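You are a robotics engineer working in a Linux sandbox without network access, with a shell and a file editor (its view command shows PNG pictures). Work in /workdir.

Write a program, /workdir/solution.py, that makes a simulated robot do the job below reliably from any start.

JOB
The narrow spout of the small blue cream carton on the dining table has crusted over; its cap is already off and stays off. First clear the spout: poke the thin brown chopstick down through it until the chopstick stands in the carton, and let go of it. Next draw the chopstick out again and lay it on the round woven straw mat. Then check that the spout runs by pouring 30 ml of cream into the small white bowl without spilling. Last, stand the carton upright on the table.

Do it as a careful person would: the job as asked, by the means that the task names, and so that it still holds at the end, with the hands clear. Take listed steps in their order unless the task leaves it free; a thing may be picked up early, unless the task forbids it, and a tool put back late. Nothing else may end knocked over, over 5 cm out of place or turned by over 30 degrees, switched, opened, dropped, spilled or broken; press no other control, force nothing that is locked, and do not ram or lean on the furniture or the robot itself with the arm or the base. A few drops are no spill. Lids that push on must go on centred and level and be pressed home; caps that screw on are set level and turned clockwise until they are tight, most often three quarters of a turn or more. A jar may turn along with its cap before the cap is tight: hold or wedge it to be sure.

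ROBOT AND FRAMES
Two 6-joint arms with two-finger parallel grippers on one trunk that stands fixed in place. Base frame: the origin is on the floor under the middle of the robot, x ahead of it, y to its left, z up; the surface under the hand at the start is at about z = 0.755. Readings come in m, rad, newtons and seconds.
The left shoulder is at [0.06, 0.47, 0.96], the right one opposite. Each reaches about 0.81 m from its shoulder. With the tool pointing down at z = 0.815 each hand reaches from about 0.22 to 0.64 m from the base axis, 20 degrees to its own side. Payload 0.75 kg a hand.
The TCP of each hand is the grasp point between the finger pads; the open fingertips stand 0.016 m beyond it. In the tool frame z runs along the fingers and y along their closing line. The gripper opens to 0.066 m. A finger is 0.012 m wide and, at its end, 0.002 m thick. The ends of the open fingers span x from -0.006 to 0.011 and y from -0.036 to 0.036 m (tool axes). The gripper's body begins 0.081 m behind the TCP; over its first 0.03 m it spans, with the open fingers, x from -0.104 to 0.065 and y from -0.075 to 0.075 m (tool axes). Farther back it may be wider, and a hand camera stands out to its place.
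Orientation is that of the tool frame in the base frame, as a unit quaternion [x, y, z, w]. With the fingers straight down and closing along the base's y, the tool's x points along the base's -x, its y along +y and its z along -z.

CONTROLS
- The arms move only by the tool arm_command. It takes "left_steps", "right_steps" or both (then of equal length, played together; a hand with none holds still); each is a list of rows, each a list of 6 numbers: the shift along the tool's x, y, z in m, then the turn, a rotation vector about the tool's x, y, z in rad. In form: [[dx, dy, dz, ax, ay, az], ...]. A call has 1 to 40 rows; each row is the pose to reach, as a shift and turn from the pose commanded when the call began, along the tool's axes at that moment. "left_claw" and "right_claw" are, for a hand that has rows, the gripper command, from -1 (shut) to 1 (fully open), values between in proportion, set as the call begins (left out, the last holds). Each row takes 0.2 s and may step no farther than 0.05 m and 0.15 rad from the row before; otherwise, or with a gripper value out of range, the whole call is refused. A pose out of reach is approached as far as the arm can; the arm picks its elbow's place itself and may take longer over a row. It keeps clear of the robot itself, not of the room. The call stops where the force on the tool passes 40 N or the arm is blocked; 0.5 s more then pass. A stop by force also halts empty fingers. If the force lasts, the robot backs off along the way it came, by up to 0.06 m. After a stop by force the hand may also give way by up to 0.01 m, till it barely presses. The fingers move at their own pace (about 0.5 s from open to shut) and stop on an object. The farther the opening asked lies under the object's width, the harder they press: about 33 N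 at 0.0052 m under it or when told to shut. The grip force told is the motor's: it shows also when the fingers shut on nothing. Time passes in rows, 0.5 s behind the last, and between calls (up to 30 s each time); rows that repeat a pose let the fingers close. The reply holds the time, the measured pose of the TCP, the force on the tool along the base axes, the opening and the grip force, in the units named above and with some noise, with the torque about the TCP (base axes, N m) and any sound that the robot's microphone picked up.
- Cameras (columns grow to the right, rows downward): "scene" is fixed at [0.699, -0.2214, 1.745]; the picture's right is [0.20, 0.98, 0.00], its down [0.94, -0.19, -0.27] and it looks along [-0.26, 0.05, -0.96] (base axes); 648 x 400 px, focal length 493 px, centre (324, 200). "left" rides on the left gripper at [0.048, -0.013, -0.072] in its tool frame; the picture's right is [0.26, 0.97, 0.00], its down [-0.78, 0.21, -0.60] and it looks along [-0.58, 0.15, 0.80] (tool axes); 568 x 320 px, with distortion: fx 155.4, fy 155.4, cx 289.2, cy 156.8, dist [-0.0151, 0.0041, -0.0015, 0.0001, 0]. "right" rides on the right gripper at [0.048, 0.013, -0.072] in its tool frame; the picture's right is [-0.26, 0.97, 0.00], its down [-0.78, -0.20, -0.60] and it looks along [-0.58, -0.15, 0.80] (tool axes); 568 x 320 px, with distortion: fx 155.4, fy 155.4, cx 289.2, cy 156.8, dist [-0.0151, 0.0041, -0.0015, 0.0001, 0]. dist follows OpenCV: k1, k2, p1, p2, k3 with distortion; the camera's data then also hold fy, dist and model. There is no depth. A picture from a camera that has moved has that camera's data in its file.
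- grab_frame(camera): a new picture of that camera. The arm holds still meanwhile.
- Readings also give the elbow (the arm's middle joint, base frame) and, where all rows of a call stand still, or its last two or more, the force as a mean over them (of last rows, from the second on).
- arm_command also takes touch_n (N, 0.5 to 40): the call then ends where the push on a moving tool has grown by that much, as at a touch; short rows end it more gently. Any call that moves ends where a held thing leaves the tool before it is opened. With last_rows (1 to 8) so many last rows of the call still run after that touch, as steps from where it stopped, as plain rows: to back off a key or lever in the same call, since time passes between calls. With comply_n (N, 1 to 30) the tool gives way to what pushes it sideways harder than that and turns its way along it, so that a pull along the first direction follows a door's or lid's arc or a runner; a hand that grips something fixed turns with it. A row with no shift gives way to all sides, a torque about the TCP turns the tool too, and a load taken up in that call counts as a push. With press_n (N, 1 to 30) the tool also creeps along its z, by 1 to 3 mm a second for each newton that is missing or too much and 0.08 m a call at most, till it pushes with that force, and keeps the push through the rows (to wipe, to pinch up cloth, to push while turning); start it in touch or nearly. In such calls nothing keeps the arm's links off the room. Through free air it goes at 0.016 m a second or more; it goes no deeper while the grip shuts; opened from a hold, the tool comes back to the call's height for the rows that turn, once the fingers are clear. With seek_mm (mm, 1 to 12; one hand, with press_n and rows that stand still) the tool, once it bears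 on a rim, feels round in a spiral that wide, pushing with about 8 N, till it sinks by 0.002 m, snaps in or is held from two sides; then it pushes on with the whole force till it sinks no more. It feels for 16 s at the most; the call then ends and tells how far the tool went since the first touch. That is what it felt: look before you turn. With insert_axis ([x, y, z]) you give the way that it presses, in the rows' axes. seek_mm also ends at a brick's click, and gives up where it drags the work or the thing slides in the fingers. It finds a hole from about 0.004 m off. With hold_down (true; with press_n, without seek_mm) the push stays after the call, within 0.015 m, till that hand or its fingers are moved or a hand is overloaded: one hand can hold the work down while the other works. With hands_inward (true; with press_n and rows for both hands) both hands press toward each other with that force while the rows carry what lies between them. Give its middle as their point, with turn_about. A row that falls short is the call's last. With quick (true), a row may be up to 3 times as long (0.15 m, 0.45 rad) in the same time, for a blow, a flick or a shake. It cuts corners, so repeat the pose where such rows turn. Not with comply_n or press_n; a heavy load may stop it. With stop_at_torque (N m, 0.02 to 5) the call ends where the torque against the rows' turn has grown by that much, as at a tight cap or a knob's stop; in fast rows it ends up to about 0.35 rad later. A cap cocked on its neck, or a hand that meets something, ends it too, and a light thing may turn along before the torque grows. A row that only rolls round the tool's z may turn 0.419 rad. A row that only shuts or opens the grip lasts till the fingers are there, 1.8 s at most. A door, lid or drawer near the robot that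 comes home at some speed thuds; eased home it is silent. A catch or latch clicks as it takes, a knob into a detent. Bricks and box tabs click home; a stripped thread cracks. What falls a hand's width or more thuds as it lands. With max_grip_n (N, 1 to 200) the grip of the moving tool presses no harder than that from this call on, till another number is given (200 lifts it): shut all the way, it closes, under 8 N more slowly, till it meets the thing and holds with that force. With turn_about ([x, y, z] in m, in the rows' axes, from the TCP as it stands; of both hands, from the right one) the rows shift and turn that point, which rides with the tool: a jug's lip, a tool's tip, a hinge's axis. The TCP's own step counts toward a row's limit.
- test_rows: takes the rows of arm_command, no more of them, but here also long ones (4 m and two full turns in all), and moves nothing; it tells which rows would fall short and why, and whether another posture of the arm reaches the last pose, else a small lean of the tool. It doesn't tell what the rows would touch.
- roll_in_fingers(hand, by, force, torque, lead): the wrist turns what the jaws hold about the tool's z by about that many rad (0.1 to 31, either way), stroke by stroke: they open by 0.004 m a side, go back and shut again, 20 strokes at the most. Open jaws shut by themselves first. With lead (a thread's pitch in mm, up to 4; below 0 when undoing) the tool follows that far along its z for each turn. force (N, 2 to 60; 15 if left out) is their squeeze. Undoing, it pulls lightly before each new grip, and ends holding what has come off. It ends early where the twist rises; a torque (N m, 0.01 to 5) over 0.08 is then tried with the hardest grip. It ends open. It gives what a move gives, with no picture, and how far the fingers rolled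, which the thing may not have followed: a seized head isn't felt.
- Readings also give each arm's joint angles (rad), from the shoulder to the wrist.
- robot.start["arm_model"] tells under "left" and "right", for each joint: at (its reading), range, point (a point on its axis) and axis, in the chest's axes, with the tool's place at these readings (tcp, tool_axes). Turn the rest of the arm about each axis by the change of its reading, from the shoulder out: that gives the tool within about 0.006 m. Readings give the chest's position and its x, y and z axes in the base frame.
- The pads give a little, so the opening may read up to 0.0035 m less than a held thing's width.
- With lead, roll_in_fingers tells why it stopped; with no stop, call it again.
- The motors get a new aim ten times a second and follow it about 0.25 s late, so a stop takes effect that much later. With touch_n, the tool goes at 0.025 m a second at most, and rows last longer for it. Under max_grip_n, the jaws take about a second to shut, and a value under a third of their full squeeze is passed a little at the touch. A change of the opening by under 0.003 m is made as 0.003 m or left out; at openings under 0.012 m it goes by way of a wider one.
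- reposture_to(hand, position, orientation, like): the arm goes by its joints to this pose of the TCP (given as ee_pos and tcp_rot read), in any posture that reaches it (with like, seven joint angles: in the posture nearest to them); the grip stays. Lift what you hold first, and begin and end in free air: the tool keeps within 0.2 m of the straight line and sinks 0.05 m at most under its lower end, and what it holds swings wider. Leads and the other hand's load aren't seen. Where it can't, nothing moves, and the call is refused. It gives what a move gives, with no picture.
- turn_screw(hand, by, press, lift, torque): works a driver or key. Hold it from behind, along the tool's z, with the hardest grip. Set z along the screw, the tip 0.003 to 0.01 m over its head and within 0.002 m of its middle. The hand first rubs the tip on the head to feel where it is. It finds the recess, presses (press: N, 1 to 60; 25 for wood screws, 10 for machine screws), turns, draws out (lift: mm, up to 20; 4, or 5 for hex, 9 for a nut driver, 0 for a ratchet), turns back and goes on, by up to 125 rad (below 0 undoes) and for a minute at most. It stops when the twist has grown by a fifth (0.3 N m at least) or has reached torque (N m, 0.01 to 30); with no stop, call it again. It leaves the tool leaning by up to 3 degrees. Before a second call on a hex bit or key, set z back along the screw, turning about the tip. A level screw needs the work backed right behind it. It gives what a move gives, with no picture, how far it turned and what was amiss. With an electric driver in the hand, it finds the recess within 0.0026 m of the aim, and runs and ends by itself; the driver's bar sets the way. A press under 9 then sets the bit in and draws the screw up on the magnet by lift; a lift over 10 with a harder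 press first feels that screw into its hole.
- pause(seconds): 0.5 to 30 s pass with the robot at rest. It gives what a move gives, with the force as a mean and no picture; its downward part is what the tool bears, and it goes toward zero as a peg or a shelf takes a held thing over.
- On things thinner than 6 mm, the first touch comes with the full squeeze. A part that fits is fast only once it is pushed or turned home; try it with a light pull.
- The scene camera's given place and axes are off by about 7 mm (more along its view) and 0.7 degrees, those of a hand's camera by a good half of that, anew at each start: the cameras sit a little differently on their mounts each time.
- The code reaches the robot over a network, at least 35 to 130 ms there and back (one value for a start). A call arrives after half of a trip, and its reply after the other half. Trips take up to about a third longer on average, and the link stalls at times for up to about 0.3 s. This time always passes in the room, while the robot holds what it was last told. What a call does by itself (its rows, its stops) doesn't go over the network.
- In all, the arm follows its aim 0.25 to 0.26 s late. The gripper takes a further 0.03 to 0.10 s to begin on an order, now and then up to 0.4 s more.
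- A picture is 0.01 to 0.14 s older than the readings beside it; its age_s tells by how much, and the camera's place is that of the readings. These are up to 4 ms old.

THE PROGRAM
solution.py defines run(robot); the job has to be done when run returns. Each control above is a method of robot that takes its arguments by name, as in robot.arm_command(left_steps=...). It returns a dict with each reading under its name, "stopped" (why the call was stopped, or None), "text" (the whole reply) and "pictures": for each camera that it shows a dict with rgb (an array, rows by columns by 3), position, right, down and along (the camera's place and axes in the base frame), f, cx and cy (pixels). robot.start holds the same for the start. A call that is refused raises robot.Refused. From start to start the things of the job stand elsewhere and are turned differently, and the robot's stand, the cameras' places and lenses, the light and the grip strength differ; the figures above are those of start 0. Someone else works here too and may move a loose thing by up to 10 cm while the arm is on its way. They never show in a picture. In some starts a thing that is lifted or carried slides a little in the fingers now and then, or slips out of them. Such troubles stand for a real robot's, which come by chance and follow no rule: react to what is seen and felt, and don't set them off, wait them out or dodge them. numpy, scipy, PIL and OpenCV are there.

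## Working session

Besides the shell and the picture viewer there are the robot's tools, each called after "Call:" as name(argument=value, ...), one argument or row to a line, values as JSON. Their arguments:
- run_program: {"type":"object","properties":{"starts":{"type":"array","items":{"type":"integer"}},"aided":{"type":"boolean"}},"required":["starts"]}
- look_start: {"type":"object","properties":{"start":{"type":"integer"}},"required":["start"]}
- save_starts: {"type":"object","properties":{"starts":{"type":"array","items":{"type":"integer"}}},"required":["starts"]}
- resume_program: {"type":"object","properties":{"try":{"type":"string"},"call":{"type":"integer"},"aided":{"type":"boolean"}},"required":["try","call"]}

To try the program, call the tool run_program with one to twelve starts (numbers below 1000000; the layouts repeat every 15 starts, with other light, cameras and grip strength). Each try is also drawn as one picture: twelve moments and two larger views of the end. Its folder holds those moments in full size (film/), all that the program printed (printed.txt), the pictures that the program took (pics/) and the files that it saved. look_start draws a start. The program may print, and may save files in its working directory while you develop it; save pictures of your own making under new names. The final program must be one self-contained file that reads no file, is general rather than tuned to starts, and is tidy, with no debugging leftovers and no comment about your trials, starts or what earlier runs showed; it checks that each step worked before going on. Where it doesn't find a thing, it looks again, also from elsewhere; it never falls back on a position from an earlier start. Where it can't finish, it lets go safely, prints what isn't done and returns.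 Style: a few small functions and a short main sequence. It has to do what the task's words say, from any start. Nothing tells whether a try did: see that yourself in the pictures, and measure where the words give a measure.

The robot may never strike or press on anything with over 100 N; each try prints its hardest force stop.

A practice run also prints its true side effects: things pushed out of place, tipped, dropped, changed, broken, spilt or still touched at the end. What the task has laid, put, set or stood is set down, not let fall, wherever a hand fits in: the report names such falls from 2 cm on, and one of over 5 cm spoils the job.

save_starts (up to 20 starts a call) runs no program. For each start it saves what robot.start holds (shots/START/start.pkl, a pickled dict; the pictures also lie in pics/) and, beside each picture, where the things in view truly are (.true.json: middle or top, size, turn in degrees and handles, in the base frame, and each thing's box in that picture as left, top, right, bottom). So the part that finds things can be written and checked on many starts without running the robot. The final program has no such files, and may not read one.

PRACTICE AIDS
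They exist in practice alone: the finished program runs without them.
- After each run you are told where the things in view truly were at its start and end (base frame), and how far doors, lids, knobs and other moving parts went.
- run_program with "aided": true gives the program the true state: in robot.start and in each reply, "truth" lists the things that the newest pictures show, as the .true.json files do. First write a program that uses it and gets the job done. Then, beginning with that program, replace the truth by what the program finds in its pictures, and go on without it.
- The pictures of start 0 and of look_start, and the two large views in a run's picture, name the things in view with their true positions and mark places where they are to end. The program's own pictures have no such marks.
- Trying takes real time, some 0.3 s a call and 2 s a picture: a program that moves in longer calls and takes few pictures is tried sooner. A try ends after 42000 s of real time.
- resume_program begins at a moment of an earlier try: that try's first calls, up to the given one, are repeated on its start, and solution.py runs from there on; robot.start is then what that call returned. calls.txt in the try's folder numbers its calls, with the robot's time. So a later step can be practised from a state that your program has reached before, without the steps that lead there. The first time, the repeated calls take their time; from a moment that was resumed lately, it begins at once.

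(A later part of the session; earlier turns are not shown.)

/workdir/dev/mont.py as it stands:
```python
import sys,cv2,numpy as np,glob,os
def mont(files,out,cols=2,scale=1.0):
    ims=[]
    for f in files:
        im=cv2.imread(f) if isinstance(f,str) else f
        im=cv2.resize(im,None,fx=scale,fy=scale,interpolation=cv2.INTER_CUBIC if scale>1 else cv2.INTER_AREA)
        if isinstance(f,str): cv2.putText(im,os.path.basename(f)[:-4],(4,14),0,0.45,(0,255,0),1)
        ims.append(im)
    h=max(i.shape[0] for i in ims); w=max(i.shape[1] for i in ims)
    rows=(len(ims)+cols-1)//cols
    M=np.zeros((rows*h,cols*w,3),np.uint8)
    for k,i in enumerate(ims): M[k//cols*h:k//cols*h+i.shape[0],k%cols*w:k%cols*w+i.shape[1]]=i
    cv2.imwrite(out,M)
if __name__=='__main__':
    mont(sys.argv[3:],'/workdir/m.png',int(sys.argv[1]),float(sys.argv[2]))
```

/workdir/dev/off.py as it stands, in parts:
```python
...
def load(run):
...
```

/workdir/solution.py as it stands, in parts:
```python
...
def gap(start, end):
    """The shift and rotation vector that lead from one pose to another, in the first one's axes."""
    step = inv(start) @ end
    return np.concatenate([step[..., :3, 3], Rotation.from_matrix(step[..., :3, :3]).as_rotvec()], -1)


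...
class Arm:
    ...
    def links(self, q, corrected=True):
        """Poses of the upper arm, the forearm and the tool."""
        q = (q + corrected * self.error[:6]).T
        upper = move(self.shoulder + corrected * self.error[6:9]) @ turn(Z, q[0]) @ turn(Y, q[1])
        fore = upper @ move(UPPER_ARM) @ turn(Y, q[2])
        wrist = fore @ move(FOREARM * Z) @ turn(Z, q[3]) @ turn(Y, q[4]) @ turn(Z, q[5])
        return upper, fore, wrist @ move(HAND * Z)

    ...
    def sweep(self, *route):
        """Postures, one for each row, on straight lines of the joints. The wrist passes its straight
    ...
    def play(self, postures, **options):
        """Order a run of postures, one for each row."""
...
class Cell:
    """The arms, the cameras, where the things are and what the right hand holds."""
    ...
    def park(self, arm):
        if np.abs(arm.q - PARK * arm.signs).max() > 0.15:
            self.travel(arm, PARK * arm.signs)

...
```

```bash
cd /workdir && cat runs/019_start0/verbose.txt | cut -c1-200; echo; cat runs/019_start1/verbose.txt | cut -c1-200
```

```text
64 settle stick 0.70 [ 0.4323 -0.2923  0.7572] z [0.67 0.74 0.  ] err [-1.  1. -1.] tilt 0
64 find_things DONE t 140
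68 settle stick 0.58 [ 0.4322 -0.2922  0.758 ] z [0.67 0.74 0.  ] err [-1.  1. -0.] tilt 0
69 choose right cost 0.00 q [ 0.34  0.06  2.06 -0.01  1.03  2.6 ]
74 settle stick 0.71 [ 0.4324 -0.2924  0.758 ] z [0.67 0.74 0.  ] err [-1.  1.  0.] tilt 0
74 choose right cost 0.00 q [ 0.34  0.06  2.06 -0.01  1.03  2.61]
80 settle stick 0.67 [ 0.4323 -0.2923  0.758 ] z [0.68 0.74 0.  ] err [-1.  1. -0.] tilt 0
83 take stick width 0.0047
83 choose right cost 0.02 q [ 0.2   0.28  1.63 -1.42 -1.13  1.15]
84 choose left cost 0.10 q [-1.18  0.88  0.52  0.59  1.07 -0.82]
87 choose left cost 0.30 q [-0.73  0.8   0.68 -0.29  0.78  0.35]
92 settle carton 0.70 [ 0.5307 -0.1767  0.755 ] z [0. 0. 1.] err [-0.  4.  1.] tilt 0
92 settle spout 0.86 [ 0.5316 -0.1767  0.7554] z [0. 0. 1.] err [1. 4. 1.] tilt 0
92 settle stick 0.75 [ 0.5303 -0.1772  1.0482] z [0.   0.03 1.  ] err [0. 5. 1.] tilt 89
92 watch_spout miss 0.0051 est [-1.3 -0.5 50.2] true [-1. -1. 49.] hold [ 0.0872 -0.      0.0119] [-0.9997 -0.0004  0.0253]
92 choose right cost 0.02 q [ 0.2   0.28  1.63 -1.39 -1.14  1.13]
94 choose left cost 0.10 q [-1.18  0.88  0.53  0.59  1.07 -0.83]
97 choose left cost 0.30 q [-0.73  0.8   0.68 -0.3   0.77  0.36]
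102 settle carton 0.71 [ 0.5309 -0.1768  0.755 ] z [0. 0. 1.] err [-0.  4.  1.] tilt 0
102 settle spout 0.85 [ 0.5317 -0.177   0.7552] z [0. 0. 1.] err [1. 4. 1.] tilt 0
102 settle stick 0.81 [ 0.5328 -0.1754  1.0102] z [ 0.   -0.01  1.  ] err [1. 5. 0.] tilt 91
102 watch_spout miss 0.0026 est [ 1.1  1.6 12.2] true [ 1.  1. 13.] hold [ 0.0873 -0.0002  0.012 ] [-0.9997 -0.006   0.0243]
105 choose left cost 0.10 q [-1.18  0.88  0.53  0.59  1.07 -0.82]
108 choose left cost 0.30 q [-0.73  0.8   0.68 -0.29  0.78  0.35]
113 settle carton 0.71 [ 0.5307 -0.1766  0.755 ] z [0. 0. 1.] err [-0.  4.  1.] tilt 0
113 settle spout 0.85 [ 0.5317 -0.1769  0.7552] z [0. 0. 1.] err [1. 4. 1.] tilt 0
113 settle stick 0.81 [ 0.5337 -0.1772  1.0103] z [-0. -0.  1.] err [1. 5. 0.] tilt 91
113 watch_spout miss 0.0021 est [ 2.  -0.2 12.3] true [ 2. -1. 13.] hold [ 0.0872 -0.0008  0.0122] [-0.9997 -0.0079  0.023 ]
114 choose left cost 0.10 q [-1.18  0.88  0.53  0.59  1.07 -0.82]
117 choose left cost 0.30 q [-0.73  0.8   0.68 -0.29  0.78  0.35]
122 settle carton 0.71 [ 0.5309 -0.1768  0.755 ] z [0. 0. 1.] err [-0.  4.  1.] tilt 0
122 settle spout 0.85 [ 0.5315 -0.1771  0.7556] z [0. 0. 1.] err [1. 4. 1.] tilt 0
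122 settle stick 0.82 [ 0.5291 -0.1763  1.0115] z [ 0.01 -0.    1.  ] err [1. 5. 1.] tilt 91
122 watch_spout miss 0.0035 est [-2.4  0.8 13.5] true [-3.  0. 13.] hold [ 0.0853 -0.0004  0.0127] [-0.9998 -0.0083  0.0205]
123 choose left cost 0.10 q [-1.18  0.88  0.53  0.59  1.07 -0.82]
126 choose left cost 0.30 q [-0.73  0.8   0.68 -0.29  0.77  0.35]
131 settle carton 0.70 [ 0.5308 -0.1767  0.755 ] z [0. 0. 1.] err [-0.  4.  1.] tilt 0
131 settle spout 0.88 [ 0.5316 -0.1769  0.7553] z [0. 0. 1.] err [1. 4. 1.] tilt 0
131 settle stick 0.82 [ 0.5335 -0.1776  1.0101] z [-0. -0.  1.] err [0. 4. 2.] tilt 91
131 watch_spout miss 0.0024 est [ 1.9 -0.8 12.1] true [ 2. -1. 11.] hold [ 0.0854 -0.0005  0.0123] [-0.9997 -0.0102  0.021 ]
135 settle carton 0.78 [ 0.5309 -0.1768  0.755 ] z [0. 0. 1.] err [-0.  4.  0.] tilt 0
135 settle stick 0.57 [ 0.5342 -0.1821  0.9757] z [-0.  0.  1.] err [ 1. -0.  3.] tilt 90
135 thread_stick in -0.0223 miss 0.0065 true [  2.  -1. -24.]
144 settle stick 0.43 [ 0.5324 -0.1763  0.869 ] z [0.01 0.01 1.  ] err [-1.  5. -0.] tilt 90
144 poke_spout DONE t 243
148 settle stick 0.46 [ 0.5322 -0.1758  0.869 ] z [0.01 0.   1.  ] err [-1.  5. -0.] tilt 90
149 choose right cost 0.03 q [ 0.47  0.12  1.72 -2.87 -0.65 -0.47]
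154 settle stick 0.55 [ 0.5326 -0.1752  0.869 ] z [0.   0.01 1.  ] err [-0.  6. -0.] tilt 90
154 choose right cost 0.03 q [ 0.47  0.12  1.72 -2.88 -0.65 -0.46]
161 settle stick 0.57 [ 0.5329 -0.1751  0.869 ] z [0.   0.01 1.  ] err [-0.  6. -0.] tilt 90
166 take stick width 0.0027
169 settle stick 0.39 [ 0.4947 -0.1992  1.0276] z [-0.22 -0.15  0.96] err [-0.  3.  7.] tilt 104
170 choose right cost 0.00 q [ 1.03  0.57  1.64 -1.27  0.41  1.54]
175 settle mat 0.71 [0.5036 0.0459 0.755 ] z [0. 0. 1.] err [-1.  3.  0.] tilt 0
178 settle stick 0.81 [0.5024 0.039  0.8777] z [-0.87 -0.49  0.01] err [-10.  -1.  -0.] tilt 24
178 choose right cost 0.00 q [ 1.04  0.58  1.63 -1.31  0.41  1.57]
189 settle stick 0.84 [0.5109 0.0487 0.7612] z [-0.87 -0.49  0.  ] err [-3.  3. -1.] tilt 23
189 lay_stick DONE t 300
193 settle carton 0.72 [ 0.5315 -0.1777  0.755 ] z [0. 0. 1.] err [0. 3. 0.] tilt 0
197 settle bowl 0.76 [ 0.6375 -0.3759  0.755 ] z [0. 0. 1.] err [ 1.  3. -0.] tilt 0
198 choose right cost 0.05 q [ 0.92  0.43  2.04 -1.92  0.98 -0.71]
203 settle carton 0.68 [ 0.5313 -0.177   0.755 ] z [0. 0. 1.] err [0. 4. 0.] tilt 0
203 choose right cost 0.05 q [ 0.91  0.42  2.06 -1.97  0.96 -0.68]
209 settle carton 0.54 [ 0.5316 -0.1772  0.755 ] z [0. 0. 1.] err [1. 4. 0.] tilt 0
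214 take carton width 0.0534
218 settle bowl 0.72 [ 0.6376 -0.3755  0.755 ] z [0. 0. 1.] err [ 2.  4. -0.] tilt 0
220 choose right cost 0.25 q [ 0.8   0.55  1.9  -2.06  0.89 -0.69]
225 settle bowl 0.88 [ 0.6377 -0.3758  0.755 ] z [0. 0. 1.] err [ 2.  3. -0.] tilt 0
227 choose right cost 0.05 q [ 0.12  0.37  2.14 -2.67  0.65 -0.33]
234 tip to 66.0 is 66.1 ml 0.0 t 346
237 tip to 67.5 is 67.5 ml 0.0 t 349
240 tip to 69.0 is 68.9 ml 0.0 t 353
243 tip to 70.5 is 70.4 ml 0.0 t 356
246 tip to 72.0 is 71.8 ml 0.0 t 359
249 tip to 73.5 is 73.8 ml 0.0 t 363
252 tip to 75.0 is 74.8 ml 0.0 t 366
255 tip to 76.5 is 76.4 ml 0.0 t 369
258 tip to 78.0 is 77.9 ml 0.0 t 373
261 tip to 79.5 is 79.5 ml 0.0 t 376
264 tip to 81.0 is 80.9 ml 0.0 t 379
267 tip to 82.5 is 82.6 ml 0.0 t 383
270 tip to 84.0 is 84.3 ml 0.0 t 386
273 tip to 85.5 is 85.0 ml 0.0 t 389
276 tip to 87.0 is 87.2 ml 0.0 t 392
279 tip to 88.5 is 88.3 ml 5.8 t 396
282 tip to 88.5 is 88.4 ml 7.0 t 398
285 tip to 88.5 is 88.7 ml 9.2 t 401
288 tip to 88.5 is 88.9 ml 11.0 t 404
291 tip to 81.5 is 81.3 ml 15.8 t 409
294 tip to 90.0 is 89.8 ml 25.5 t 413
297 tip to 83.0 is 83.2 ml 22.5 t 419
300 tip to 90.8 is 90.6 ml 31.5 t 422
303 tip to 83.8 is 83.9 ml 28.2 t 428
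306 tip to 66.0 is 65.9 ml 26.8 t 433
307 pour_cream DONE t 437
309 choose right cost 0.12 q [ 0.11  0.39  2.14 -2.68  0.66 -0.33]
312 choose right cost 0.00 q [ 0.95  0.3   2.3  -1.95  0.98 -0.6 ]
321 settle carton 0.65 [ 0.5259 -0.1757  0.755 ] z [-0.  0.  1.] err [-0.  4.  0.] tilt 0
322 stand_carton DONE t 463
323 choose right cost 0.00 q [ 0.08  0.79  0.97  0.01  1.21 -0.13]
bowl grip 0.0031
dumped 0.7895351213598835 0.0031
cpu 25.534915651 calls 331

64 settle stick 0.54 [ 0.4284 -0.2413  0.7559] z [ 0.04 -1.    0.  ] err [ 5. -2. -2.] tilt 0
64 find_things DONE t 138
68 settle stick 0.78 [ 0.4286 -0.2413  0.7575] z [ 0.05 -1.    0.  ] err [ 6. -2. -0.] tilt 0
69 choose right cost 0.00 q [ 0.72  0.5   1.39  0.    1.28 -0.92]
74 settle stick 0.63 [ 0.4291 -0.2413  0.758 ] z [ 0.04 -1.    0.  ] err [ 6. -2.  0.] tilt 0
74 choose right cost 0.00 q [ 0.71  0.5   1.38  0.    1.28 -0.92]
80 settle stick 0.48 [ 0.4291 -0.2413  0.758 ] z [ 0.04 -1.    0.  ] err [ 6. -2.  0.] tilt 0
85 take stick width 0.0046
85 choose right cost 0.02 q [ 0.33  0.76  0.82  1.57  1.01 -1.59]
86 choose left cost 0.07 q [-0.85  0.93  0.53 -0.11  0.83  0.07]
89 choose left cost 0.43 q [-0.57  0.85  0.59 -0.21  0.87  0.21]
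94 settle carton 0.71 [ 0.6357 -0.091   0.755 ] z [0. 0. 1.] err [ 6. -2.  1.] tilt 0
94 settle spout 0.87 [ 0.6354 -0.0909  0.7562] z [0. 0. 1.] err [ 5. -2.  2.] tilt 0
94 settle stick 0.57 [ 0.6367 -0.0903  1.0503] z [0.01 0.   1.  ] err [ 5. -2. -1.] tilt 90
94 watch_spout miss 0.0011 est [ 1.3  0.5 52.3] true [ 2.  1. 53.] hold [0.083  0.0011 0.0131] [-1.     -0.0094  0.0004]
94 choose right cost 0.02 q [ 0.33  0.75  0.84  1.58  1.01 -1.61]
97 choose left cost 0.07 q [-0.85  0.93  0.55 -0.11  0.83  0.07]
100 choose left cost 0.43 q [-0.57  0.84  0.61 -0.21  0.86  0.21]
105 settle carton 0.71 [ 0.6359 -0.0909  0.755 ] z [0. 0. 1.] err [ 6. -2.  1.] tilt 0
105 settle spout 0.83 [ 0.6355 -0.0909  0.7561] z [0. 0. 1.] err [ 6. -2.  2.] tilt 0
105 settle stick 0.71 [ 0.6355 -0.0908  1.013 ] z [ 0. -0.  1.] err [ 6. -2. -1.] tilt 90
105 watch_spout miss 0.0002 est [ 0.   0.1 15. ] true [ 0.  0. 17.] hold [0.0852 0.0012 0.0136] [-0.9998 -0.017   0.0047]
109 settle carton 0.80 [ 0.6361 -0.091   0.755 ] z [0. 0. 1.] err [ 6. -2.  0.] tilt 0
109 settle stick 0.57 [ 0.6383 -0.0958  0.9817] z [-0. -0.  1.] err [ 7. -6. -1.] tilt 90
109 thread_stick in -0.0163 miss 0.0054 true [  1.  -1. -14.]
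120 settle stick 0.46 [ 0.6379 -0.0914  0.869 ] z [-0.01  0.01  1.  ] err [ 6. -2. -0.] tilt 90
120 poke_spout DONE t 208
124 settle stick 0.47 [ 0.6379 -0.0909  0.869 ] z [-0.01  0.01  1.  ] err [ 6. -2. -0.] tilt 90
125 choose right cost 0.03 q [ 0.65  0.59  0.99 -0.21  0.91 -2.84]
130 settle stick 0.57 [ 0.6378 -0.0917  0.869 ] z [-0.01  0.01  1.  ] err [ 6. -3. -0.] tilt 90
130 choose right cost 0.03 q [ 0.65  0.6   0.98 -0.21  0.92 -2.84]
137 settle stick 0.54 [ 0.6379 -0.0916  0.869 ] z [-0.01  0.01  1.  ] err [ 6. -3. -0.] tilt 90
142 take stick width 0.0044
145 settle stick 0.68 [ 0.6026 -0.1132  1.023 ] z [-0.22 -0.15  0.96] err [ 6. -1. -0.] tilt 99
146 choose right cost 0.02 q [ 0.74  0.85  1.09  0.8   0.55 -1.06]
151 settle mat 0.87 [0.5571 0.133  0.755 ] z [0. 0. 1.] err [ 7. -2.  0.] tilt 0
154 settle stick 0.74 [0.5494 0.1257 0.873 ] z [-0.35 -0.94 -0.04] err [ 4. -3. -2.] tilt 66
154 choose right cost 0.00 q [ 0.81  0.85  1.07  0.42  0.46 -0.56]
159 settle mat 0.83 [0.557  0.1329 0.755 ] z [0. 0. 1.] err [ 7. -2. -0.] tilt 0
162 settle stick 0.81 [0.5593 0.1322 0.8624] z [-0.51 -0.86  0.02] err [ 6. -1. -2.] tilt 66
162 choose right cost 0.00 q [ 0.97  0.84  1.1  -0.48  0.45  0.61]
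167 settle mat 0.82 [0.5569 0.1328 0.755 ] z [0. 0. 1.] err [ 7. -2. -0.] tilt 0
170 settle stick 0.84 [0.5606 0.1312 0.8581] z [-0.77 -0.63  0.09] err [ 7. -1. -1.] tilt 67
170 choose right cost 0.00 q [ 1.05  0.89  1.05 -0.89  0.56  1.13]
175 settle mat 0.79 [0.5568 0.1329 0.755 ] z [0. 0. 1.] err [ 7. -2. -0.] tilt 0
178 settle stick 0.73 [0.56   0.1304 0.8738] z [-0.87 -0.49  0.  ] err [ 7. -1. -1.] tilt 67
178 choose right cost 0.00 q [ 1.05  0.88  1.05 -0.9   0.56  1.14]
189 settle stick 0.88 [0.5539 0.1331 0.7609] z [-0.87 -0.5   0.  ] err [ 7. -1. -1.] tilt 67
189 lay_stick DONE t 275
193 settle carton 0.76 [ 0.6367 -0.0909  0.755 ] z [0. 0. 1.] err [ 7. -2.  0.] tilt 0
197 settle bowl 0.91 [ 0.6371 -0.2427  0.755 ] z [0. 0. 1.] err [ 6. -3.  0.] tilt 0
198 choose right cost 0.10 q [0.51 0.6  1.7  2.68 0.52 0.34]
203 settle carton 0.76 [ 0.6362 -0.0909  0.755 ] z [0. 0. 1.] err [ 6. -2.  0.] tilt 0
203 choose right cost 0.10 q [0.52 0.6  1.71 2.75 0.52 0.29]
209 settle carton 0.70 [ 0.6365 -0.0908  0.755 ] z [0. 0. 1.] err [ 7. -2.  0.] tilt 0
212 take carton width 0.0536
216 settle bowl 0.85 [ 0.6371 -0.2428  0.755 ] z [0. 0. 1.] err [ 6. -3.  0.] tilt 0
218 choose right cost 0.30 q [0.54 0.79 1.42 2.7  0.4  0.36]
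223 settle bowl 0.88 [ 0.6371 -0.2425  0.755 ] z [0. 0. 1.] err [ 6. -2.  0.] tilt 0
225 settle carton 0.25 [ 0.7039 -0.3168  0.8012] z [-0.01 -0.05  1.  ] err [ 5. -1. -2.] tilt 2
225 choose right cost 0.21 q [-0.03  0.96  1.02  1.43  1.08  1.28]
230 settle bowl 0.89 [ 0.6369 -0.2425  0.755 ] z [0. 0. 1.] err [ 6. -3.  0.] tilt 0
232 settle carton 0.27 [ 0.7193 -0.3077  0.8028] z [ 0. -0.  1.] err [ 6. -1. -3.] tilt 2
232 choose right cost 0.21 q [0.05 0.85 1.2  1.55 0.72 1.25]
239 settle carton 0.17 [ 0.7341 -0.3238  0.805 ] z [-0.68  0.61  0.41] err [13. -1. -3.] tilt 66
239 tip to 66.0 is 65.7 ml 2.0 t 322
242 settle carton 0.16 [ 0.7364 -0.323   0.8068] z [-0.7   0.6   0.39] err [13. -1. -3.] tilt 68
242 tip to 67.5 is 67.1 ml 0.0 t 325
245 settle carton 0.19 [ 0.7385 -0.3233  0.8109] z [-0.71  0.6   0.35] err [13. -0. -2.] tilt 70
245 tip to 69.0 is 69.2 ml 0.0 t 328
248 settle carton 0.15 [ 0.7357 -0.327   0.8148] z [-0.7   0.63  0.32] err [11. -2. -2.] tilt 71
248 tip to 70.5 is 71.1 ml 0.0 t 331
251 settle carton 0.17 [ 0.7355 -0.3272  0.815 ] z [-0.71  0.63  0.32] err [11. -2. -1.] tilt 72
251 tip to 72.0 is 71.6 ml 0.0 t 334
254 settle carton 0.23 [ 0.7362 -0.3282  0.8191] z [-0.71  0.64  0.28] err [10. -2. -0.] tilt 74
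254 tip to 73.5 is 73.8 ml 0.0 t 337
257 settle carton 0.26 [ 0.7365 -0.329   0.8212] z [-0.72  0.65  0.26] err [10. -3.  0.] tilt 75
257 tip to 75.0 is 75.1 ml 0.0 t 340
260 settle carton 0.30 [ 0.7377 -0.3288  0.8236] z [-0.73  0.65  0.23] err [10. -3. -0.] tilt 77
260 tip to 76.5 is 76.7 ml 0.0 t 344
263 settle carton 0.30 [ 0.738  -0.3292  0.8249] z [-0.73  0.65  0.21] err [10. -2. -0.] tilt 78
263 tip to 78.0 is 78.1 ml 0.0 t 347
266 settle carton 0.29 [ 0.7387 -0.3273  0.8266] z [-0.75  0.64  0.19] err [10. -3. -0.] tilt 79
266 tip to 79.5 is 79.3 ml 0.0 t 350
269 settle carton 0.27 [ 0.7393 -0.3274  0.8287] z [-0.75  0.64  0.16] err [10. -2. -1.] tilt 81
269 tip to 81.0 is 80.8 ml 0.0 t 353
272 settle carton 0.28 [ 0.7414 -0.3273  0.8326] z [-0.77  0.63  0.12] err [10. -2. -0.] tilt 83
272 tip to 82.5 is 82.9 ml 0.0 t 356
275 settle carton 0.32 [ 0.7418 -0.3266  0.8346] z [-0.77  0.63  0.1 ] err [10. -2.  1.] tilt 84
275 tip to 84.0 is 84.1 ml 0.0 t 359
278 settle carton 0.31 [ 0.7424 -0.3257  0.8367] z [-0.78  0.62  0.08] err [10. -2.  0.] tilt 85
278 tip to 85.5 is 85.3 ml 0.0 t 362
281 settle carton 0.25 [ 0.7427 -0.3255  0.8395] z [-0.78  0.62  0.05] err [10. -2.  0.] tilt 87
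281 tip to 87.0 is 87.0 ml 0.0 t 366
284 settle carton 0.16 [ 0.7441 -0.3239  0.8418] z [-0.8   0.6   0.03] err [10. -2.  1.] tilt 88
284 tip to 88.5 is 88.4 ml 2.0 t 369
287 settle carton 0.20 [ 0.7424 -0.3277  0.8456] z [-0.78  0.63 -0.01] err [10. -5.  1.] tilt 90
287 tip to 90.0 is 90.7 ml 8.0 t 372
290 settle carton 0.18 [ 0.7443 -0.3239  0.8443] z [-0.8   0.6   0.01] err [10. -3.  1.] tilt 90
290 tip to 90.0 is 89.7 ml 11.0 t 375
293 settle carton 0.18 [ 0.7449 -0.3244  0.8447] z [-0.8  0.6  0. ] err [10. -2.  1.] tilt 90
293 tip to 90.0 is 90.0 ml 13.0 t 377
296 settle carton 0.21 [ 0.7448 -0.3245  0.8447] z [-0.8  0.6 -0. ] err [10. -2.  1.] tilt 90
296 tip to 90.0 is 90.1 ml 14.8 t 380
299 settle carton 0.32 [ 0.7417 -0.3277  0.832 ] z [-0.77  0.63  0.12] err [10. -3.  0.] tilt 83
299 tip to 83.0 is 83.0 ml 25.0 t 385
302 settle carton 0.24 [ 0.7427 -0.3275  0.8456] z [-0.78  0.62 -0.02] err [ 9. -4.  0.] tilt 91
302 tip to 90.5 is 91.2 ml 29.8 t 389
305 settle carton 0.29 [ 0.7411 -0.3267  0.8307] z [-0.77  0.63  0.13] err [10. -3.  0.] tilt 83
305 tip to 83.5 is 82.8 ml 26.2 t 394
308 settle carton 0.25 [ 0.7482 -0.322   0.8435] z [-0.82  0.57 -0.  ] err [ 9. -3.  0.] tilt 89
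308 tip to 90.9 is 90.1 ml 26.0 t 398
311 settle carton 0.32 [ 0.747  -0.3217  0.8317] z [-0.82  0.57  0.11] err [10. -2.  0.] tilt 83
311 tip to 83.9 is 83.5 ml 24.8 t 404
314 settle carton 0.24 [ 0.7477 -0.3192  0.8466] z [-0.84  0.55 -0.03] err [ 8. -4.  2.] tilt 91
314 tip to 91.4 is 91.6 ml 30.5 t 407
317 settle carton 0.33 [ 0.7473 -0.3207  0.8327] z [-0.82  0.56  0.11] err [10. -3.  1.] tilt 83
317 tip to 84.4 is 84.0 ml 28.5 t 413
320 tip to 66.0 is 65.1 ml 27.5 t 418
321 pour_cream DONE t 422
323 choose right cost 0.29 q [0.05 0.84 1.21 1.56 0.73 1.25]
326 choose right cost 0.19 q [-0.05  0.48  1.74  1.5   0.66  1.2 ]
337 settle carton 0.72 [ 0.4873 -0.2306  0.7545] z [0.   0.01 1.  ] err [ 5. -1.  0.] tilt 0
338 stand_carton DONE t 448
339 choose right cost 0.15 q [ 0.3   0.75  1.1   0.04  0.88 -0.11]
bowl grip 0.0055
dumped 0.7910460272364942 0.0055
cpu 25.961584013 calls 346
```

```bash
cd /workdir && cat dev/off.py dev/sub.py; export OMP_NUM_THREADS=1 OPENBLAS_NUM_THREADS=1; cat > dev/v1.py <<'E'
import pickle,sys,numpy as np
np.set_printoptions(precision=2,suppress=True,linewidth=170)
start,log,cases=pickle.load(open(sys.argv[1]+'/log.pkl','rb'))
a,b=int(sys.argv[2]),int(sys.argv[3])
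for i,(n,kw,r) in enumerate(log):
    if a<=i+1<=b and n=='arm_command':
        for s in('left','right'):
            if s+'_steps' in kw:
                sg=np.array([-1,1,1,-1,1,-1]) if s=='left' else 1
                print(i+1,s,len(kw[s+'_steps']),np.delete(r[s+'_joint angles'],2)*sg,'t %.1f'%r['t'],r['stopped'], np.array(r[s+'_ee_pos']))
E
python dev/v1.py runs/019_start3 1 80; python dev/v1.py runs/019_start4 80 100
```

```text
import sys,json,pickle,time,glob,os
import numpy as np
sys.path.insert(0,'/workdir/dev')
from mont import mont
for f in sorted(glob.glob('/workdir/src/*.py')): exec(compile(open(f).read(),f,'exec'))
np.set_printoptions(precision=2,suppress=True,linewidth=180)
def layout(s):
    T={t['name']:t for t in json.load(open(f'/workdir/shots/{s%15}/pics/000_scene.true.json'))['things']}
    P={}
    for n,k in (('mat','woven place mat'),('bowl','ramekin'),('carton','heavy cream carton'),('stick','chopstick'),('cap','lid')):
        if k not in T: continue
        t=T[k]; P[n]=move([*t['centre'][:2],TABLE])@turn(Z,radians(t['yaw']))
    P['stick']=P['stick']@move(.003*Z)@turn(X,pi/2)
    return P
class Feed:
    def __init__(s,start): s.start=start
    def grab_frame(s,camera): return s.r
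def load(run):
    st,log=pickle.load(open(f'/workdir/runs/{run}/log.pkl','rb'))[:2]
    f=Feed(st); cell=Cell(f); views=[]
    for i,(name,kw,r) in enumerate(log):
        if r is None: continue
        if name=='grab_frame':
            f.r=r; v=View(cell,kw['camera']); v.raw=r['pictures'][kw['camera']]; v.call=i+1; v.truth=r.get('truth'); views.append(v)
        else: cell.reading.update(r)
    return cell,views,log
def show(v,poses=None,S=2,mask='mat'):
    im=np.clip(v.rgb[:,:,::-1],0,255).copy()
    if mask: im[np.isnan(v.tinted(mask))]+=(0,0,50)
    im=cv2.resize(np.clip(im,0,255).astype(np.uint8),None,fx=S,fy=S,interpolation=cv2.INTER_CUBIC)
    for n,P in (poses or v.cell.poses).items():
        px,nr,sc=v.trace(SHAPES[n],P[None]); vt=votes(v,n,P[None],.0015)[0]
        for p,w in zip(px[:,0].T,vt):
            if np.isfinite(w): cv2.circle(im,tuple((((p+.5)*S-.5)*16).astype(int)),int(12*S),(0,255,0) if w>0 else (255,0,255),-1,cv2.LINE_AA,4)
    cv2.putText(im,f'{v.camera} {getattr(v,"call","")}',(4,16),0,.55,(0,255,255),1)
    return im
def compare(cell,P):
    ns=[n for n in ('mat','bowl','carton','cap','stick') if n in cell.poses and n in P]
    A=np.array([cell.poses[n][:2,3] for n in ns]); B=np.array([P[n][:2,3] for n in ns])
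    a,b=A[:3]-A[:3].mean(0),B[:3]-B[:3].mean(0); ang=np.arctan2((a[:,0]*b[:,1]-a[:,1]*b[:,0]).sum(),(a*b).sum())
    R=turn(Z,ang)[:2,:2]; E=((A-A[:3].mean(0))@R.T+B[:3].mean(0)-B)*1e3
    yaw=(np.degrees(bearing(cell.poses['carton'][:,0])+ang-bearing(P['carton'][:,0]))+45)%90-45
    sy=(np.degrees(bearing(cell.poses['stick'][:,2])+ang-bearing(P['stick'][:,2]))+90)%180-90 if 'stick' in ns else 0
    return ' '.join(f'{n} {e[0]:.1f},{e[1]:.1f}' for n,e in zip(ns,E))+f' cyaw {yaw:.1f} syaw {sy:.1f} gauge {np.degrees(ang):.1f}'
NM={'mat':'woven place mat','bowl':'ramekin','carton':'heavy cream carton','stick':'chopstick','cap':'lid'}
def cases(run,name=None,kind=None,calls=None):
    st,log,C=pickle.load(open(f'{run}/log.pkl','rb')); f=Feed(st)
    for c in C:
        if (name and c['name']!=name) or (kind and c['kind']!=kind) or (calls and c['call'] not in calls): continue
        cell=Cell(f); cell.poses=dict(c['poses']); cell.load,cell.hold=c['load'],c['hold']
        for k,e in c['errors'].items(): cell.errors[k][:]=e
        pass
        V=[]
        for call,cam,post in c['views']:
            f.r=log[call-1][2]; cell.reading.update(lastr(log,call)); v=View(cell,cam); v.call=call; V.append(v)
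        cell.reading.update(lastr(log,c['call']))
        yield c,cell,V
def crop(v,pose,name='stick',size=300,mask='stick',dots=True):
    px=v.trace(SHAPES[name],pose[None])[0][:,0]; H,W=v.rgb.shape[:2]
    ok=np.isfinite(px[0])&(px[0]>-20)&(px[0]<W+20)&(px[1]>-20)&(px[1]<H+20)
    if not ok.any(): return np.zeros((size,size,3),np.uint8)
    px=px[:,ok]; c=(px.min(1)+px.max(1))/2; h=max((px.max(1)-px.min(1)).max()/2+15,30); S=int(np.clip(size/(2*h)+1,1,5))
    im=show(v,{name:pose} if dots else {name:move([9,9,9])},S,mask)
    im=cv2.resize(cv2.getRectSubPix(im,(int(2*h*S),)*2,tuple(map(float,c*S))),(size,size),interpolation=cv2.INTER_AREA)
    cv2.putText(im,f'{v.camera} {v.call}',(4,14),0,.45,(0,255,255),1); return im
def lastr(log,call): return next((r for n,k,r in log[:call][::-1] if r and n!='grab_frame'),{})
def sub(p,*pairs):
    p='/workdir/src/'+{'a':'a_base','b':'b_vision','c':'c_cell','d':'d_job'}[p]+'.py'; s=open(p).read()
    for a,b in pairs:
        if isinstance(a,tuple): i=s.index(a[0]); j=s.index(a[1],i) if a[1] else len(s); s=s[:i]+b+s[j:]
        else: assert s.count(a)==1,(a,s.count(a)); s=s.replace(a,b)
    open(p,'w').write(s)
1 right 14 [-0.5  -0.48  2.25  0.9   1.31 -1.65] t 3.4 None [ 0.34 -0.45  1.07]
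2 left 9 [-1.1   0.22  1.68  0.4   0.32 -1.1 ] t 5.8 None [ 0.34 -0.02  1.02]
5 left 26 [-1.    0.28  1.41  0.49  1.09  2.2 ] t 12.9 None [0.41 0.09 1.03]
8 left 33 [-1.2   0.59  1.   -2.59 -1.2   2.2 ] t 21.4 None [ 0.36 -0.04  1.01]
11 left 40 [-0.25  0.79  0.71 -1.01  1.38 -1.49] t 31.3 None [0.6  0.16 1.05]
12 left 2 [-0.2   0.79  0.71 -0.92  1.49 -1.69] t 32.3 None [0.6  0.2  1.03]
15 left 38 [-0.4   0.53  1.49  1.98 -0.9  -0.81] t 41.7 None [0.52 0.12 0.95]
18 left 10 [-0.8   0.78  0.62  2.79 -1.09 -2.59] t 45.6 None [ 0.48 -0.05  1.03]
23 left 34 [ 0.53 -0.47  2.25 -0.91  1.32  1.67] t 55.5 None [0.34 0.46 1.07]
26 right 20 [ 0.6  -0.31  2.4   0.82  0.3   1.37] t 61.3 None [ 0.34 -0.23  0.99]
29 right 40 [ 1.14 -0.31  2.32 -0.73  0.57 -1.87] t 71.2 None [ 0.27 -0.18  0.99]
30 right 5 [ 1.2  -0.31  2.31 -0.92  0.61 -2.28] t 73.0 None [ 0.27 -0.17  1.01]
33 right 9 [ 1.21  0.19  1.71 -0.81  1.4  -1.6 ] t 76.7 None [ 0.33 -0.16  1.01]
36 right 37 [ 1.1   0.49  1.2   0.63  0.01 -1.59] t 82.5 None [0.37 0.15 1.13]
39 right 34 [ 0.98  0.43  1.37  0.47 -0.15  2.96] t 91.3 None [0.45 0.08 1.12]
42 right 28 [ 1.    0.43  1.32  0.39 -0.07  3.04] t 93.3 None [0.43 0.09 1.13]
45 right 33 [ 1.    0.43  1.31  0.5  -0.07  2.94] t 95.4 None [0.43 0.09 1.13]
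48 right 15 [ 1.21  1.22  0.31  1.78 -0.87  0.82] t 99.2 None [0.46 0.16 0.99]
51 right 40 [ 1.24  1.05  0.71  3.05 -0.24 -0.78] t 103.0 None [0.32 0.25 0.91]
52 right 6 [ 1.24  1.    0.76  2.33 -0.73 -0.56] t 104.8 None [0.38 0.17 0.9 ]
55 right 15 [ 1.24  1.2   0.24  2.63 -1.06 -0.27] t 107.9 None [0.37 0.18 0.92]
60 right 7 [ 1.24  1.21  0.27  2.65 -1.07 -0.29] t 111.3 None [0.37 0.18 0.9 ]
69 right 2 [ 1.24  1.2   0.28  2.64 -1.07 -0.29] t 129.2 None [0.37 0.17 0.9 ]
70 right 10 [ 1.18  1.22  0.65  1.75 -0.34  0.62] t 130.9 None [0.41 0.21 0.85]
75 right 1 [ 1.18  1.23  0.65  1.74 -0.34  0.62] t 133.3 None [0.41 0.21 0.85]
80 right 1 [ 1.18  1.23  0.65  1.74 -0.34  0.62] t 135.7 None [0.41 0.21 0.85]
81 right 3 [ 0.75  0.57  1.77  0.    0.81 -2.  ] t 159.2 None [ 0.37 -0.18  0.77]
82 right 2 [ 0.75  0.57  1.77  0.    0.81 -1.99] t 160.3 None [ 0.37 -0.18  0.77]
83 right 11 [ 0.75  0.33  1.68  0.    1.16 -2.  ] t 163.1 None [ 0.37 -0.18  0.9 ]
84 right 24 [ 0.14  0.81  0.73  1.56  1.19 -1.5 ] t 168.6 None [ 0.66 -0.2   1.13]
85 left 23 [-0.19  0.21  1.36  1.14 -0.01 -0.7 ] t 169.5 None [0.67 0.35 1.24]
88 left 7 [-0.19  0.21  1.36  1.14 -0.01 -0.7 ] t 171.6 None [0.67 0.35 1.24]
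94 right 1 [ 0.14  0.81  0.72  1.56  1.19 -1.49] t 176.6 None [ 0.66 -0.2   1.14]
95 left 7 [-0.72  0.45  1.39  1.97  0.89 -1.8 ] t 179.0 None [0.61 0.17 1.15]
98 left 21 [-0.45  0.33  1.39  3.06  0.82 -2.62] t 183.0 None [0.61 0.22 1.3 ]
```

```bash
cd /workdir && python - <<'E'
import pickle,numpy as np
for run,cs in (('019_start3',(33,36,39,42,70)),('019_start4',(84,85,88,95))):
    start,log,cases=pickle.load(open(f'runs/{run}/log.pkl','rb'))
    for c in cs:
        n,kw,r=log[c-1]; print(run,c,n,[k for k in r if k not in ('text',)] if c==36 else ''); print(r['text'][:900]); print('-----')
E
```

```text
019_start3 33 arm_command 
t: 76.7
left_ee_pos: [0.3379, 0.4542, 1.0681]
left_tcp_rot: [0.402, 0.807, -0.178, 0.395]
left_contact_force: [6.0, 4.2, -0.2]
left_wrist_torque: [0.06, 0.03, -0.03]
left_gripper_width: 0.066
left_finger_force: 0.0
left_joint angles: [-0.529, -0.482, 0.0, 2.257, 0.92, 1.323, -1.676]
left_elbow: [-0.015, 0.4259, 1.2529]
right_ee_pos: [0.3313, -0.1581, 1.0063]
right_tcp_rot: [0.92, -0.057, 0.359, 0.145]
right_contact_force: [-5.4, -14.0, -2.5]
right_wrist_torque: [0.2, -0.05, 0.31]
right_gripper_width: 0.066
right_finger_force: 0.1
right_joint angles: [1.206, 0.192, 0.0, 1.709, -0.808, 1.398, -1.6]
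right_elbow: [0.1009, -0.3621, 1.2429]
right joints allow a turn about the tool's z of: [4.538, -1.396]
chest position: [-0.0002, -0.0001, 0.9599]
chest axes: [[1.0, 0.0, 0.0], [0.0, 1.0, 0.0], [0.0, 0.0, 1.0]]
-----
019_start3 36 arm_command ['stopped', 't', 'left_ee_pos', 'left_tcp_rot', 'left_contact_force', 'left_wrist_torque', 'left_gripper_width', 'left_finger_force', 'left_joint angles', 'left_elbow', 'right_ee_pos', 'right_tcp_rot', 'right_contact_force', 'right_wrist_torque', 'right_gripper_width', 'right_finger_force', 'right_joint angles', 'right_elbow', 'right hand out of reach, approached as far as the arm can', "right joints allow a turn about the tool's z of", 'chest position', 'chest axes', 'truth', 'pictures']
t: 82.5
left_ee_pos: [0.3376, 0.454, 1.0684]
left_tcp_rot: [0.402, 0.806, -0.178, 0.395]
left_contact_force: [5.7, 2.8, -0.2]
left_wrist_torque: [0.04, 0.08, -0.03]
left_gripper_width: 0.066
left_finger_force: 0.1
left_joint angles: [-0.529, -0.483, 0.0, 2.257, 0.92, 1.323, -1.676]
left_elbow: [-0.015, 0.4259, 1.2529]
right_ee_pos: [0.3686, 0.1471, 1.1318]
right_tcp_rot: [-0.648, 0.384, 0.051, 0.656]
right_contact_force: [1.0, -1.7, 2.6]
right_wrist_torque: [-0.31, 0.16, 0.2]
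right_gripper_width: 0.066
right_finger_force: 0.0
right_joint angles: [1.105, 0.492, 0.0, 1.204, 0.63, 0.012, -1.592]
right_elbow: [0.147, -0.2961, 1.1961]
right hand out of reach, approached as far as the arm can: row 19 (row 19: the arm can't take that pose from this posture; short by 0.025 m and 0.122 rad)
right joints allow a turn about the tool's z of: [6.283, -5.061]
chest position: [-0.0002, -0.0001, 0.9599]
-----
019_start3 39 arm_command 
t: 91.3
left_ee_pos: [0.3374, 0.4538, 1.0688]
left_tcp_rot: [0.402, 0.806, -0.177, 0.397]
left_contact_force: [4.4, 2.1, -0.4]
left_wrist_torque: [0.05, 0.06, -0.04]
left_gripper_width: 0.066
left_finger_force: 0.0
left_joint angles: [-0.529, -0.485, 0.0, 2.257, 0.92, 1.323, -1.676]
left_elbow: [-0.015, 0.4259, 1.2529]
right_ee_pos: [0.4467, 0.0769, 1.1209]
right_tcp_rot: [0.704, 0.23, 0.557, -0.376]
right_contact_force: [15.4, 14.9, -2.2]
right_wrist_torque: [-0.1, 0.07, 0.07]
right_gripper_width: 0.066
right_finger_force: 0.0
right_joint angles: [0.976, 0.429, 0.0, 1.372, 0.468, -0.15, 2.96]
right_elbow: [0.16, -0.3221, 1.2081]
right joints allow a turn about the tool's z of: [0.175, -6.109]
chest position: [-0.0002, -0.0001, 0.9599]
chest axes: [[1.0, 0.0, 0.0], [0.0, 1.0, 0.0], [0.0, 0.0, 1.0]]
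-----
019_start3 42 arm_command 
t: 93.3
left_ee_pos: [0.3374, 0.4537, 1.0689]
left_tcp_rot: [0.402, 0.806, -0.177, 0.397]
left_contact_force: [3.8, 2.5, -0.7]
left_wrist_torque: [0.06, 0.04, -0.05]
left_gripper_width: 0.066
left_finger_force: 0.1
left_joint angles: [-0.529, -0.487, 0.0, 2.257, 0.92, 1.323, -1.676]
left_elbow: [-0.0162, 0.4263, 1.2529]
right_ee_pos: [0.4263, 0.0941, 1.1343]
right_tcp_rot: [0.703, 0.249, 0.537, -0.395]
right_contact_force: [-10.1, -8.3, -2.9]
right_wrist_torque: [0.23, -0.2, -0.11]
right_gripper_width: 0.066
right_finger_force: 0.0
right_joint angles: [1.004, 0.428, 0.0, 1.318, 0.394, -0.07, 3.044]
right_elbow: [0.1559, -0.319, 1.208]
right hand out of reach, approached as far as the arm can: row 1 (row 1: joint 6 at its end (1 is at the shoulder); short by 0.008 m and 0.035 rad)
right joints allow a turn about the tool's z of: [0.175, -6.283]
chest position: [-0.0002, -0.0001, 0.9599]
c
-----
019_start3 70 arm_command 
t: 130.9
left_ee_pos: [0.3371, 0.4532, 1.0702]
left_tcp_rot: [0.402, 0.805, -0.175, 0.398]
left_contact_force: [0.5, 0.5, -0.4]
left_wrist_torque: [0.02, 0.0, 0.01]
left_gripper_width: 0.066
left_finger_force: 0.2
left_joint angles: [-0.529, -0.49, 0.0, 2.257, 0.922, 1.323, -1.676]
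left_elbow: [-0.0171, 0.4249, 1.253]
right_ee_pos: [0.414, 0.2109, 0.8484]
right_tcp_rot: [0.537, 0.617, 0.575, 0.02]
right_contact_force: [-6.4, -14.9, 11.5]
right_wrist_torque: [-0.09, -0.01, -0.33]
right_gripper_width: 0.034
right_finger_force: 0.1
right_joint angles: [1.178, 1.223, 0.0, 0.651, 1.745, -0.34, 0.623]
right_elbow: [0.1759, -0.1909, 1.0061]
right hand out of reach, approached as far as the arm can: row 5 (row 5: joint 2 at its end (1 is at the shoulder); short by 0.024 m and 0.087 rad)
right joints allow a turn about the tool's z of: [2.443, -3.665]
chest position: [-0.0002, -0.0001, 0.9599]
ch
-----
019_start4 84 arm_command 
t: 168.6
left_ee_pos: [0.67, 0.3494, 1.2411]
left_tcp_rot: [0.22, 0.671, 0.083, 0.704]
left_contact_force: [0.9, -0.9, -0.4]
left_wrist_torque: [0.04, -0.01, 0.0]
left_gripper_width: 0.066
left_finger_force: 0.0
left_joint angles: [0.194, 0.215, 0.0, 1.356, -1.14, -0.007, 0.703]
left_elbow: [0.1801, 0.4471, 1.2401]
right_ee_pos: [0.6606, -0.1984, 1.1344]
right_tcp_rot: [-0.423, 0.564, 0.45, 0.549]
right_contact_force: [-27.5, -4.2, -4.3]
right_wrist_torque: [-0.1, -0.02, 0.21]
right_gripper_width: 0.0047
right_finger_force: 27.3
right_joint angles: [0.14, 0.812, 0.0, 0.728, 1.564, 1.19, -1.496]
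right_elbow: [0.3159, -0.4341, 1.1239]
right joints allow a turn about the tool's z of: [4.538, -1.571]
chest position: [0.0001, 0.0, 0.9599]
chest axes: [[1.0, 0.0, 0.0], [0.0, 1.0, 0.0], [0.0, 0.0, 1.0]]
-----
019_start4 85 arm_command 
t: 169.5
left_ee_pos: [0.67, 0.3494, 1.2412]
left_tcp_rot: [0.22, 0.671, 0.083, 0.704]
left_contact_force: [0.1, 0.6, 0.2]
left_wrist_torque: [0.08, -0.03, 0.01]
left_gripper_width: 0.066
left_finger_force: 0.0
left_joint angles: [0.194, 0.215, 0.0, 1.356, -1.14, -0.007, 0.703]
left_elbow: [0.1801, 0.4471, 1.2401]
left hand out of reach, approached as far as the arm can: row 1 (row 1: the arm can't take that pose from this posture; short by 0.013 m and 0.087 rad)
right_ee_pos: [0.6608, -0.1983, 1.135]
right_tcp_rot: [-0.423, 0.563, 0.45, 0.549]
right_contact_force: [-27.4, -4.6, -4.9]
right_wrist_torque: [0.01, -0.08, 0.18]
right_gripper_width: 0.0047
right_finger_force: 26.2
right_joint angles: [0.14, 0.813, 0.0, 0.723, 1.564, 1.19, -1.494]
right_elbow: [0.3159, -0.434, 1.123]
left joints allow a turn about the tool's z of: [5.585, -3.84]
chest position: [0.0001, 0.0, 0.9599]
chest axes
-----
019_start4 88 arm_command 
t: 171.6
left_ee_pos: [0.67, 0.3494, 1.2413]
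left_tcp_rot: [0.22, 0.671, 0.083, 0.704]
left_contact_force: [-2.1, 0.6, 0.7]
left_wrist_torque: [0.12, 0.04, 0.12]
left_gripper_width: 0.066
left_finger_force: 0.0
left_joint angles: [0.194, 0.215, 0.0, 1.356, -1.14, -0.007, 0.703]
left_elbow: [0.1801, 0.4471, 1.2401]
left hand out of reach, approached as far as the arm can: row 1 (row 1: the arm can't take that pose from this posture; short by 0.03 m and 0.07 rad)
right_ee_pos: [0.6609, -0.1983, 1.1352]
right_tcp_rot: [-0.423, 0.563, 0.449, 0.55]
right_contact_force: [-22.2, -3.1, -3.9]
right_wrist_torque: [0.0, -0.02, 0.19]
right_gripper_width: 0.0047
right_finger_force: 26.9
right_joint angles: [0.14, 0.813, 0.0, 0.721, 1.564, 1.19, -1.494]
right_elbow: [0.3159, -0.434, 1.123]
left joints allow a turn about the tool's z of: [5.585, -3.665]
chest position: [0.0001, 0.0, 0.9599]
chest axes:
-----
019_start4 95 arm_command 
t: 179.0
left_ee_pos: [0.6135, 0.1743, 1.1465]
left_tcp_rot: [0.047, 0.662, 0.118, 0.739]
left_contact_force: [2.3, -0.3, 5.5]
left_wrist_torque: [-0.06, 0.23, -0.27]
left_gripper_width: 0.066
left_finger_force: 0.0
left_joint angles: [0.721, 0.454, 0.0, 1.391, -1.967, 0.892, 1.803]
left_elbow: [0.1989, 0.3479, 1.2041]
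right_ee_pos: [0.6613, -0.1981, 1.135]
right_tcp_rot: [-0.423, 0.563, 0.449, 0.55]
right_contact_force: [-13.7, -1.8, -1.5]
right_wrist_torque: [0.02, -0.03, 0.09]
right_gripper_width: 0.0047
right_finger_force: 27.5
right_joint angles: [0.14, 0.817, 0.0, 0.717, 1.564, 1.19, -1.494]
right_elbow: [0.317, -0.434, 1.1219]
left joints allow a turn about the tool's z of: [4.712, -1.222]
chest position: [0.0001, 0.0, 0.9599]
chest axes: [[1.0, 0.0, 0.0], [0.0, 1.0, 0.0], [0.0, 0.0, 1.0]]
-----
```

View /workdir/runs/019_start3/film.png

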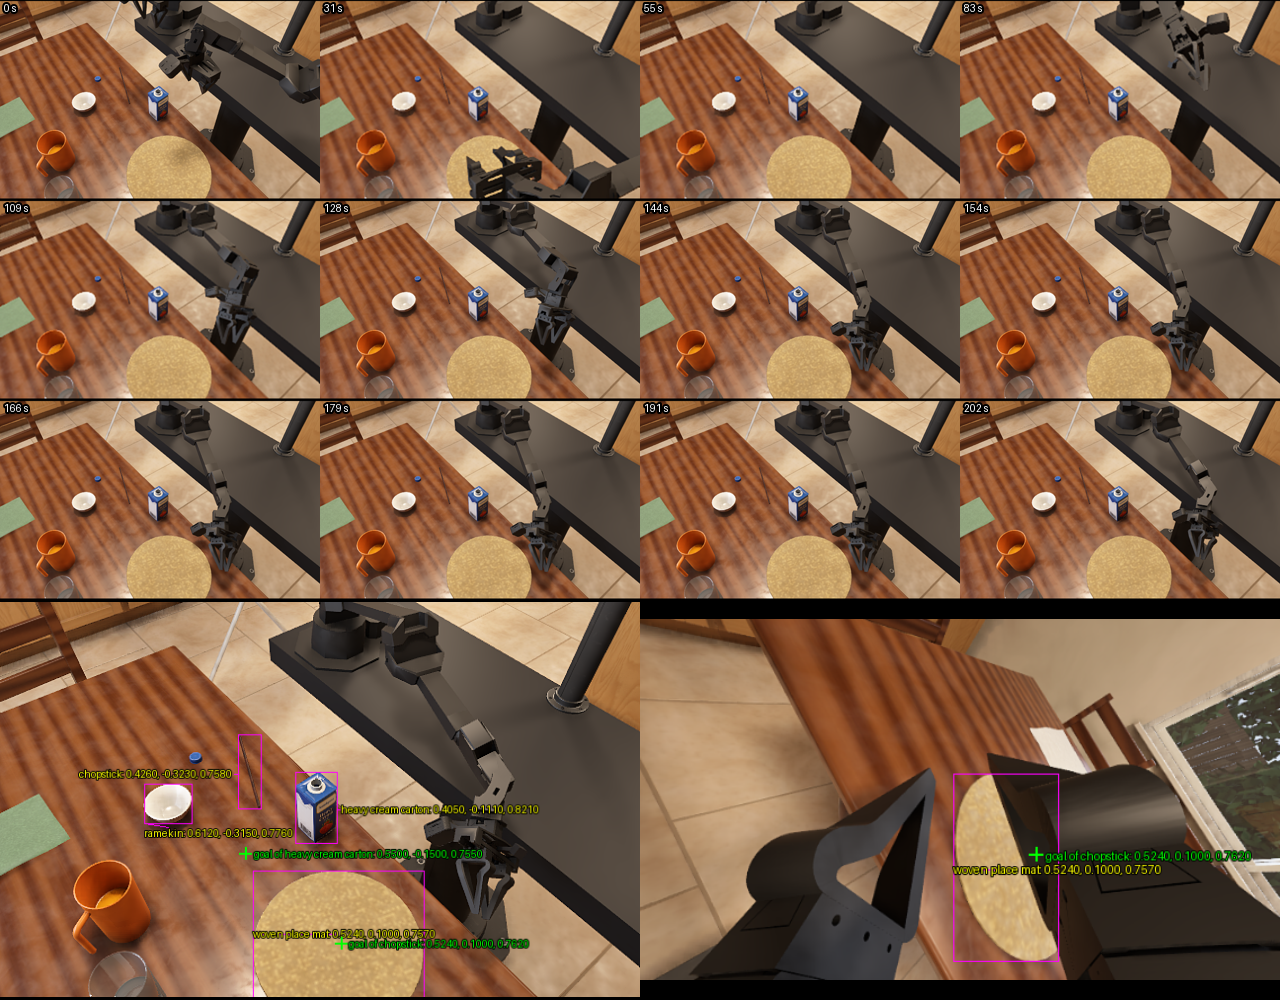

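```bash
cd /workdir
cat > dev/p9.py <<'E'

def run(robot):
    cell=Cell(robot); rng=np.random.default_rng(1)
    cell.park(cell.right); cell.park(cell.left)
    arm=cell.right
    base=np.array([0.2,-0.3,1.5,0.9,0.5,-1.0]); arm.play(arm.sweep(arm.ordered,base))
    def rows(qs): return gap(arm.links(arm.ordered,corrected=False)[2],arm.links(np.array(qs),corrected=False)[2])
    res={}
    for k in range(40):
        s=np.sign(arm.ordered[4])
        q=np.array([rng.uniform(0,.6),rng.uniform(-.5,.1),rng.uniform(1.2,1.7),rng.uniform(-2.6,2.6),s*.3,rng.uniform(-2.6,2.6)])
        arm.play(arm.sweep(arm.ordered,q))
        line=[]
        for name,seq in (('a',[.21,.07,-.07,-.21,-.3]),('b',[.25,.125,0,-.125,-.25]),('c',[.2,.1,-.04,-.18,-.3]),('d',[.18,.04,-.1,-.2,-.3])):
            qs=[np.r_[q[:4],s*x,q[5]] for x in seq]
            r=robot.test_rows(right_steps=rows(qs).tolist())
            t=[l for l in r['text'].split('\n') if 'short' in l or 'reach' in l]
            if k==0: print(r['text'][:600])
            res.setdefault(name,[]).append(str(t)[:120])
        qs=[np.r_[q[:4],s*x,q[5]] for x in [.21,.07,-.07,-.21,-.3]]
        t0=arm.reading['t']; r=robot.arm_command(right_steps=rows(qs).tolist()); arm.reading.update(r); arm.ordered=qs[-1]
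        bad=[k_ for k_ in r if 'out of reach' in k_]
        print(k,(arm.q-qs[-1]).round(2),'%.1f'%(r['t']-t0),bad and r[bad[0]])
        if bad or np.abs(arm.q-qs[-1]).max()>.5: arm.ordered=arm.q
    from collections import Counter
    for n in res: print(n,Counter(res[n]).most_common(4))
E
cat src/*.py dev/p9.py > solution.py
```

```text
(no output)
```

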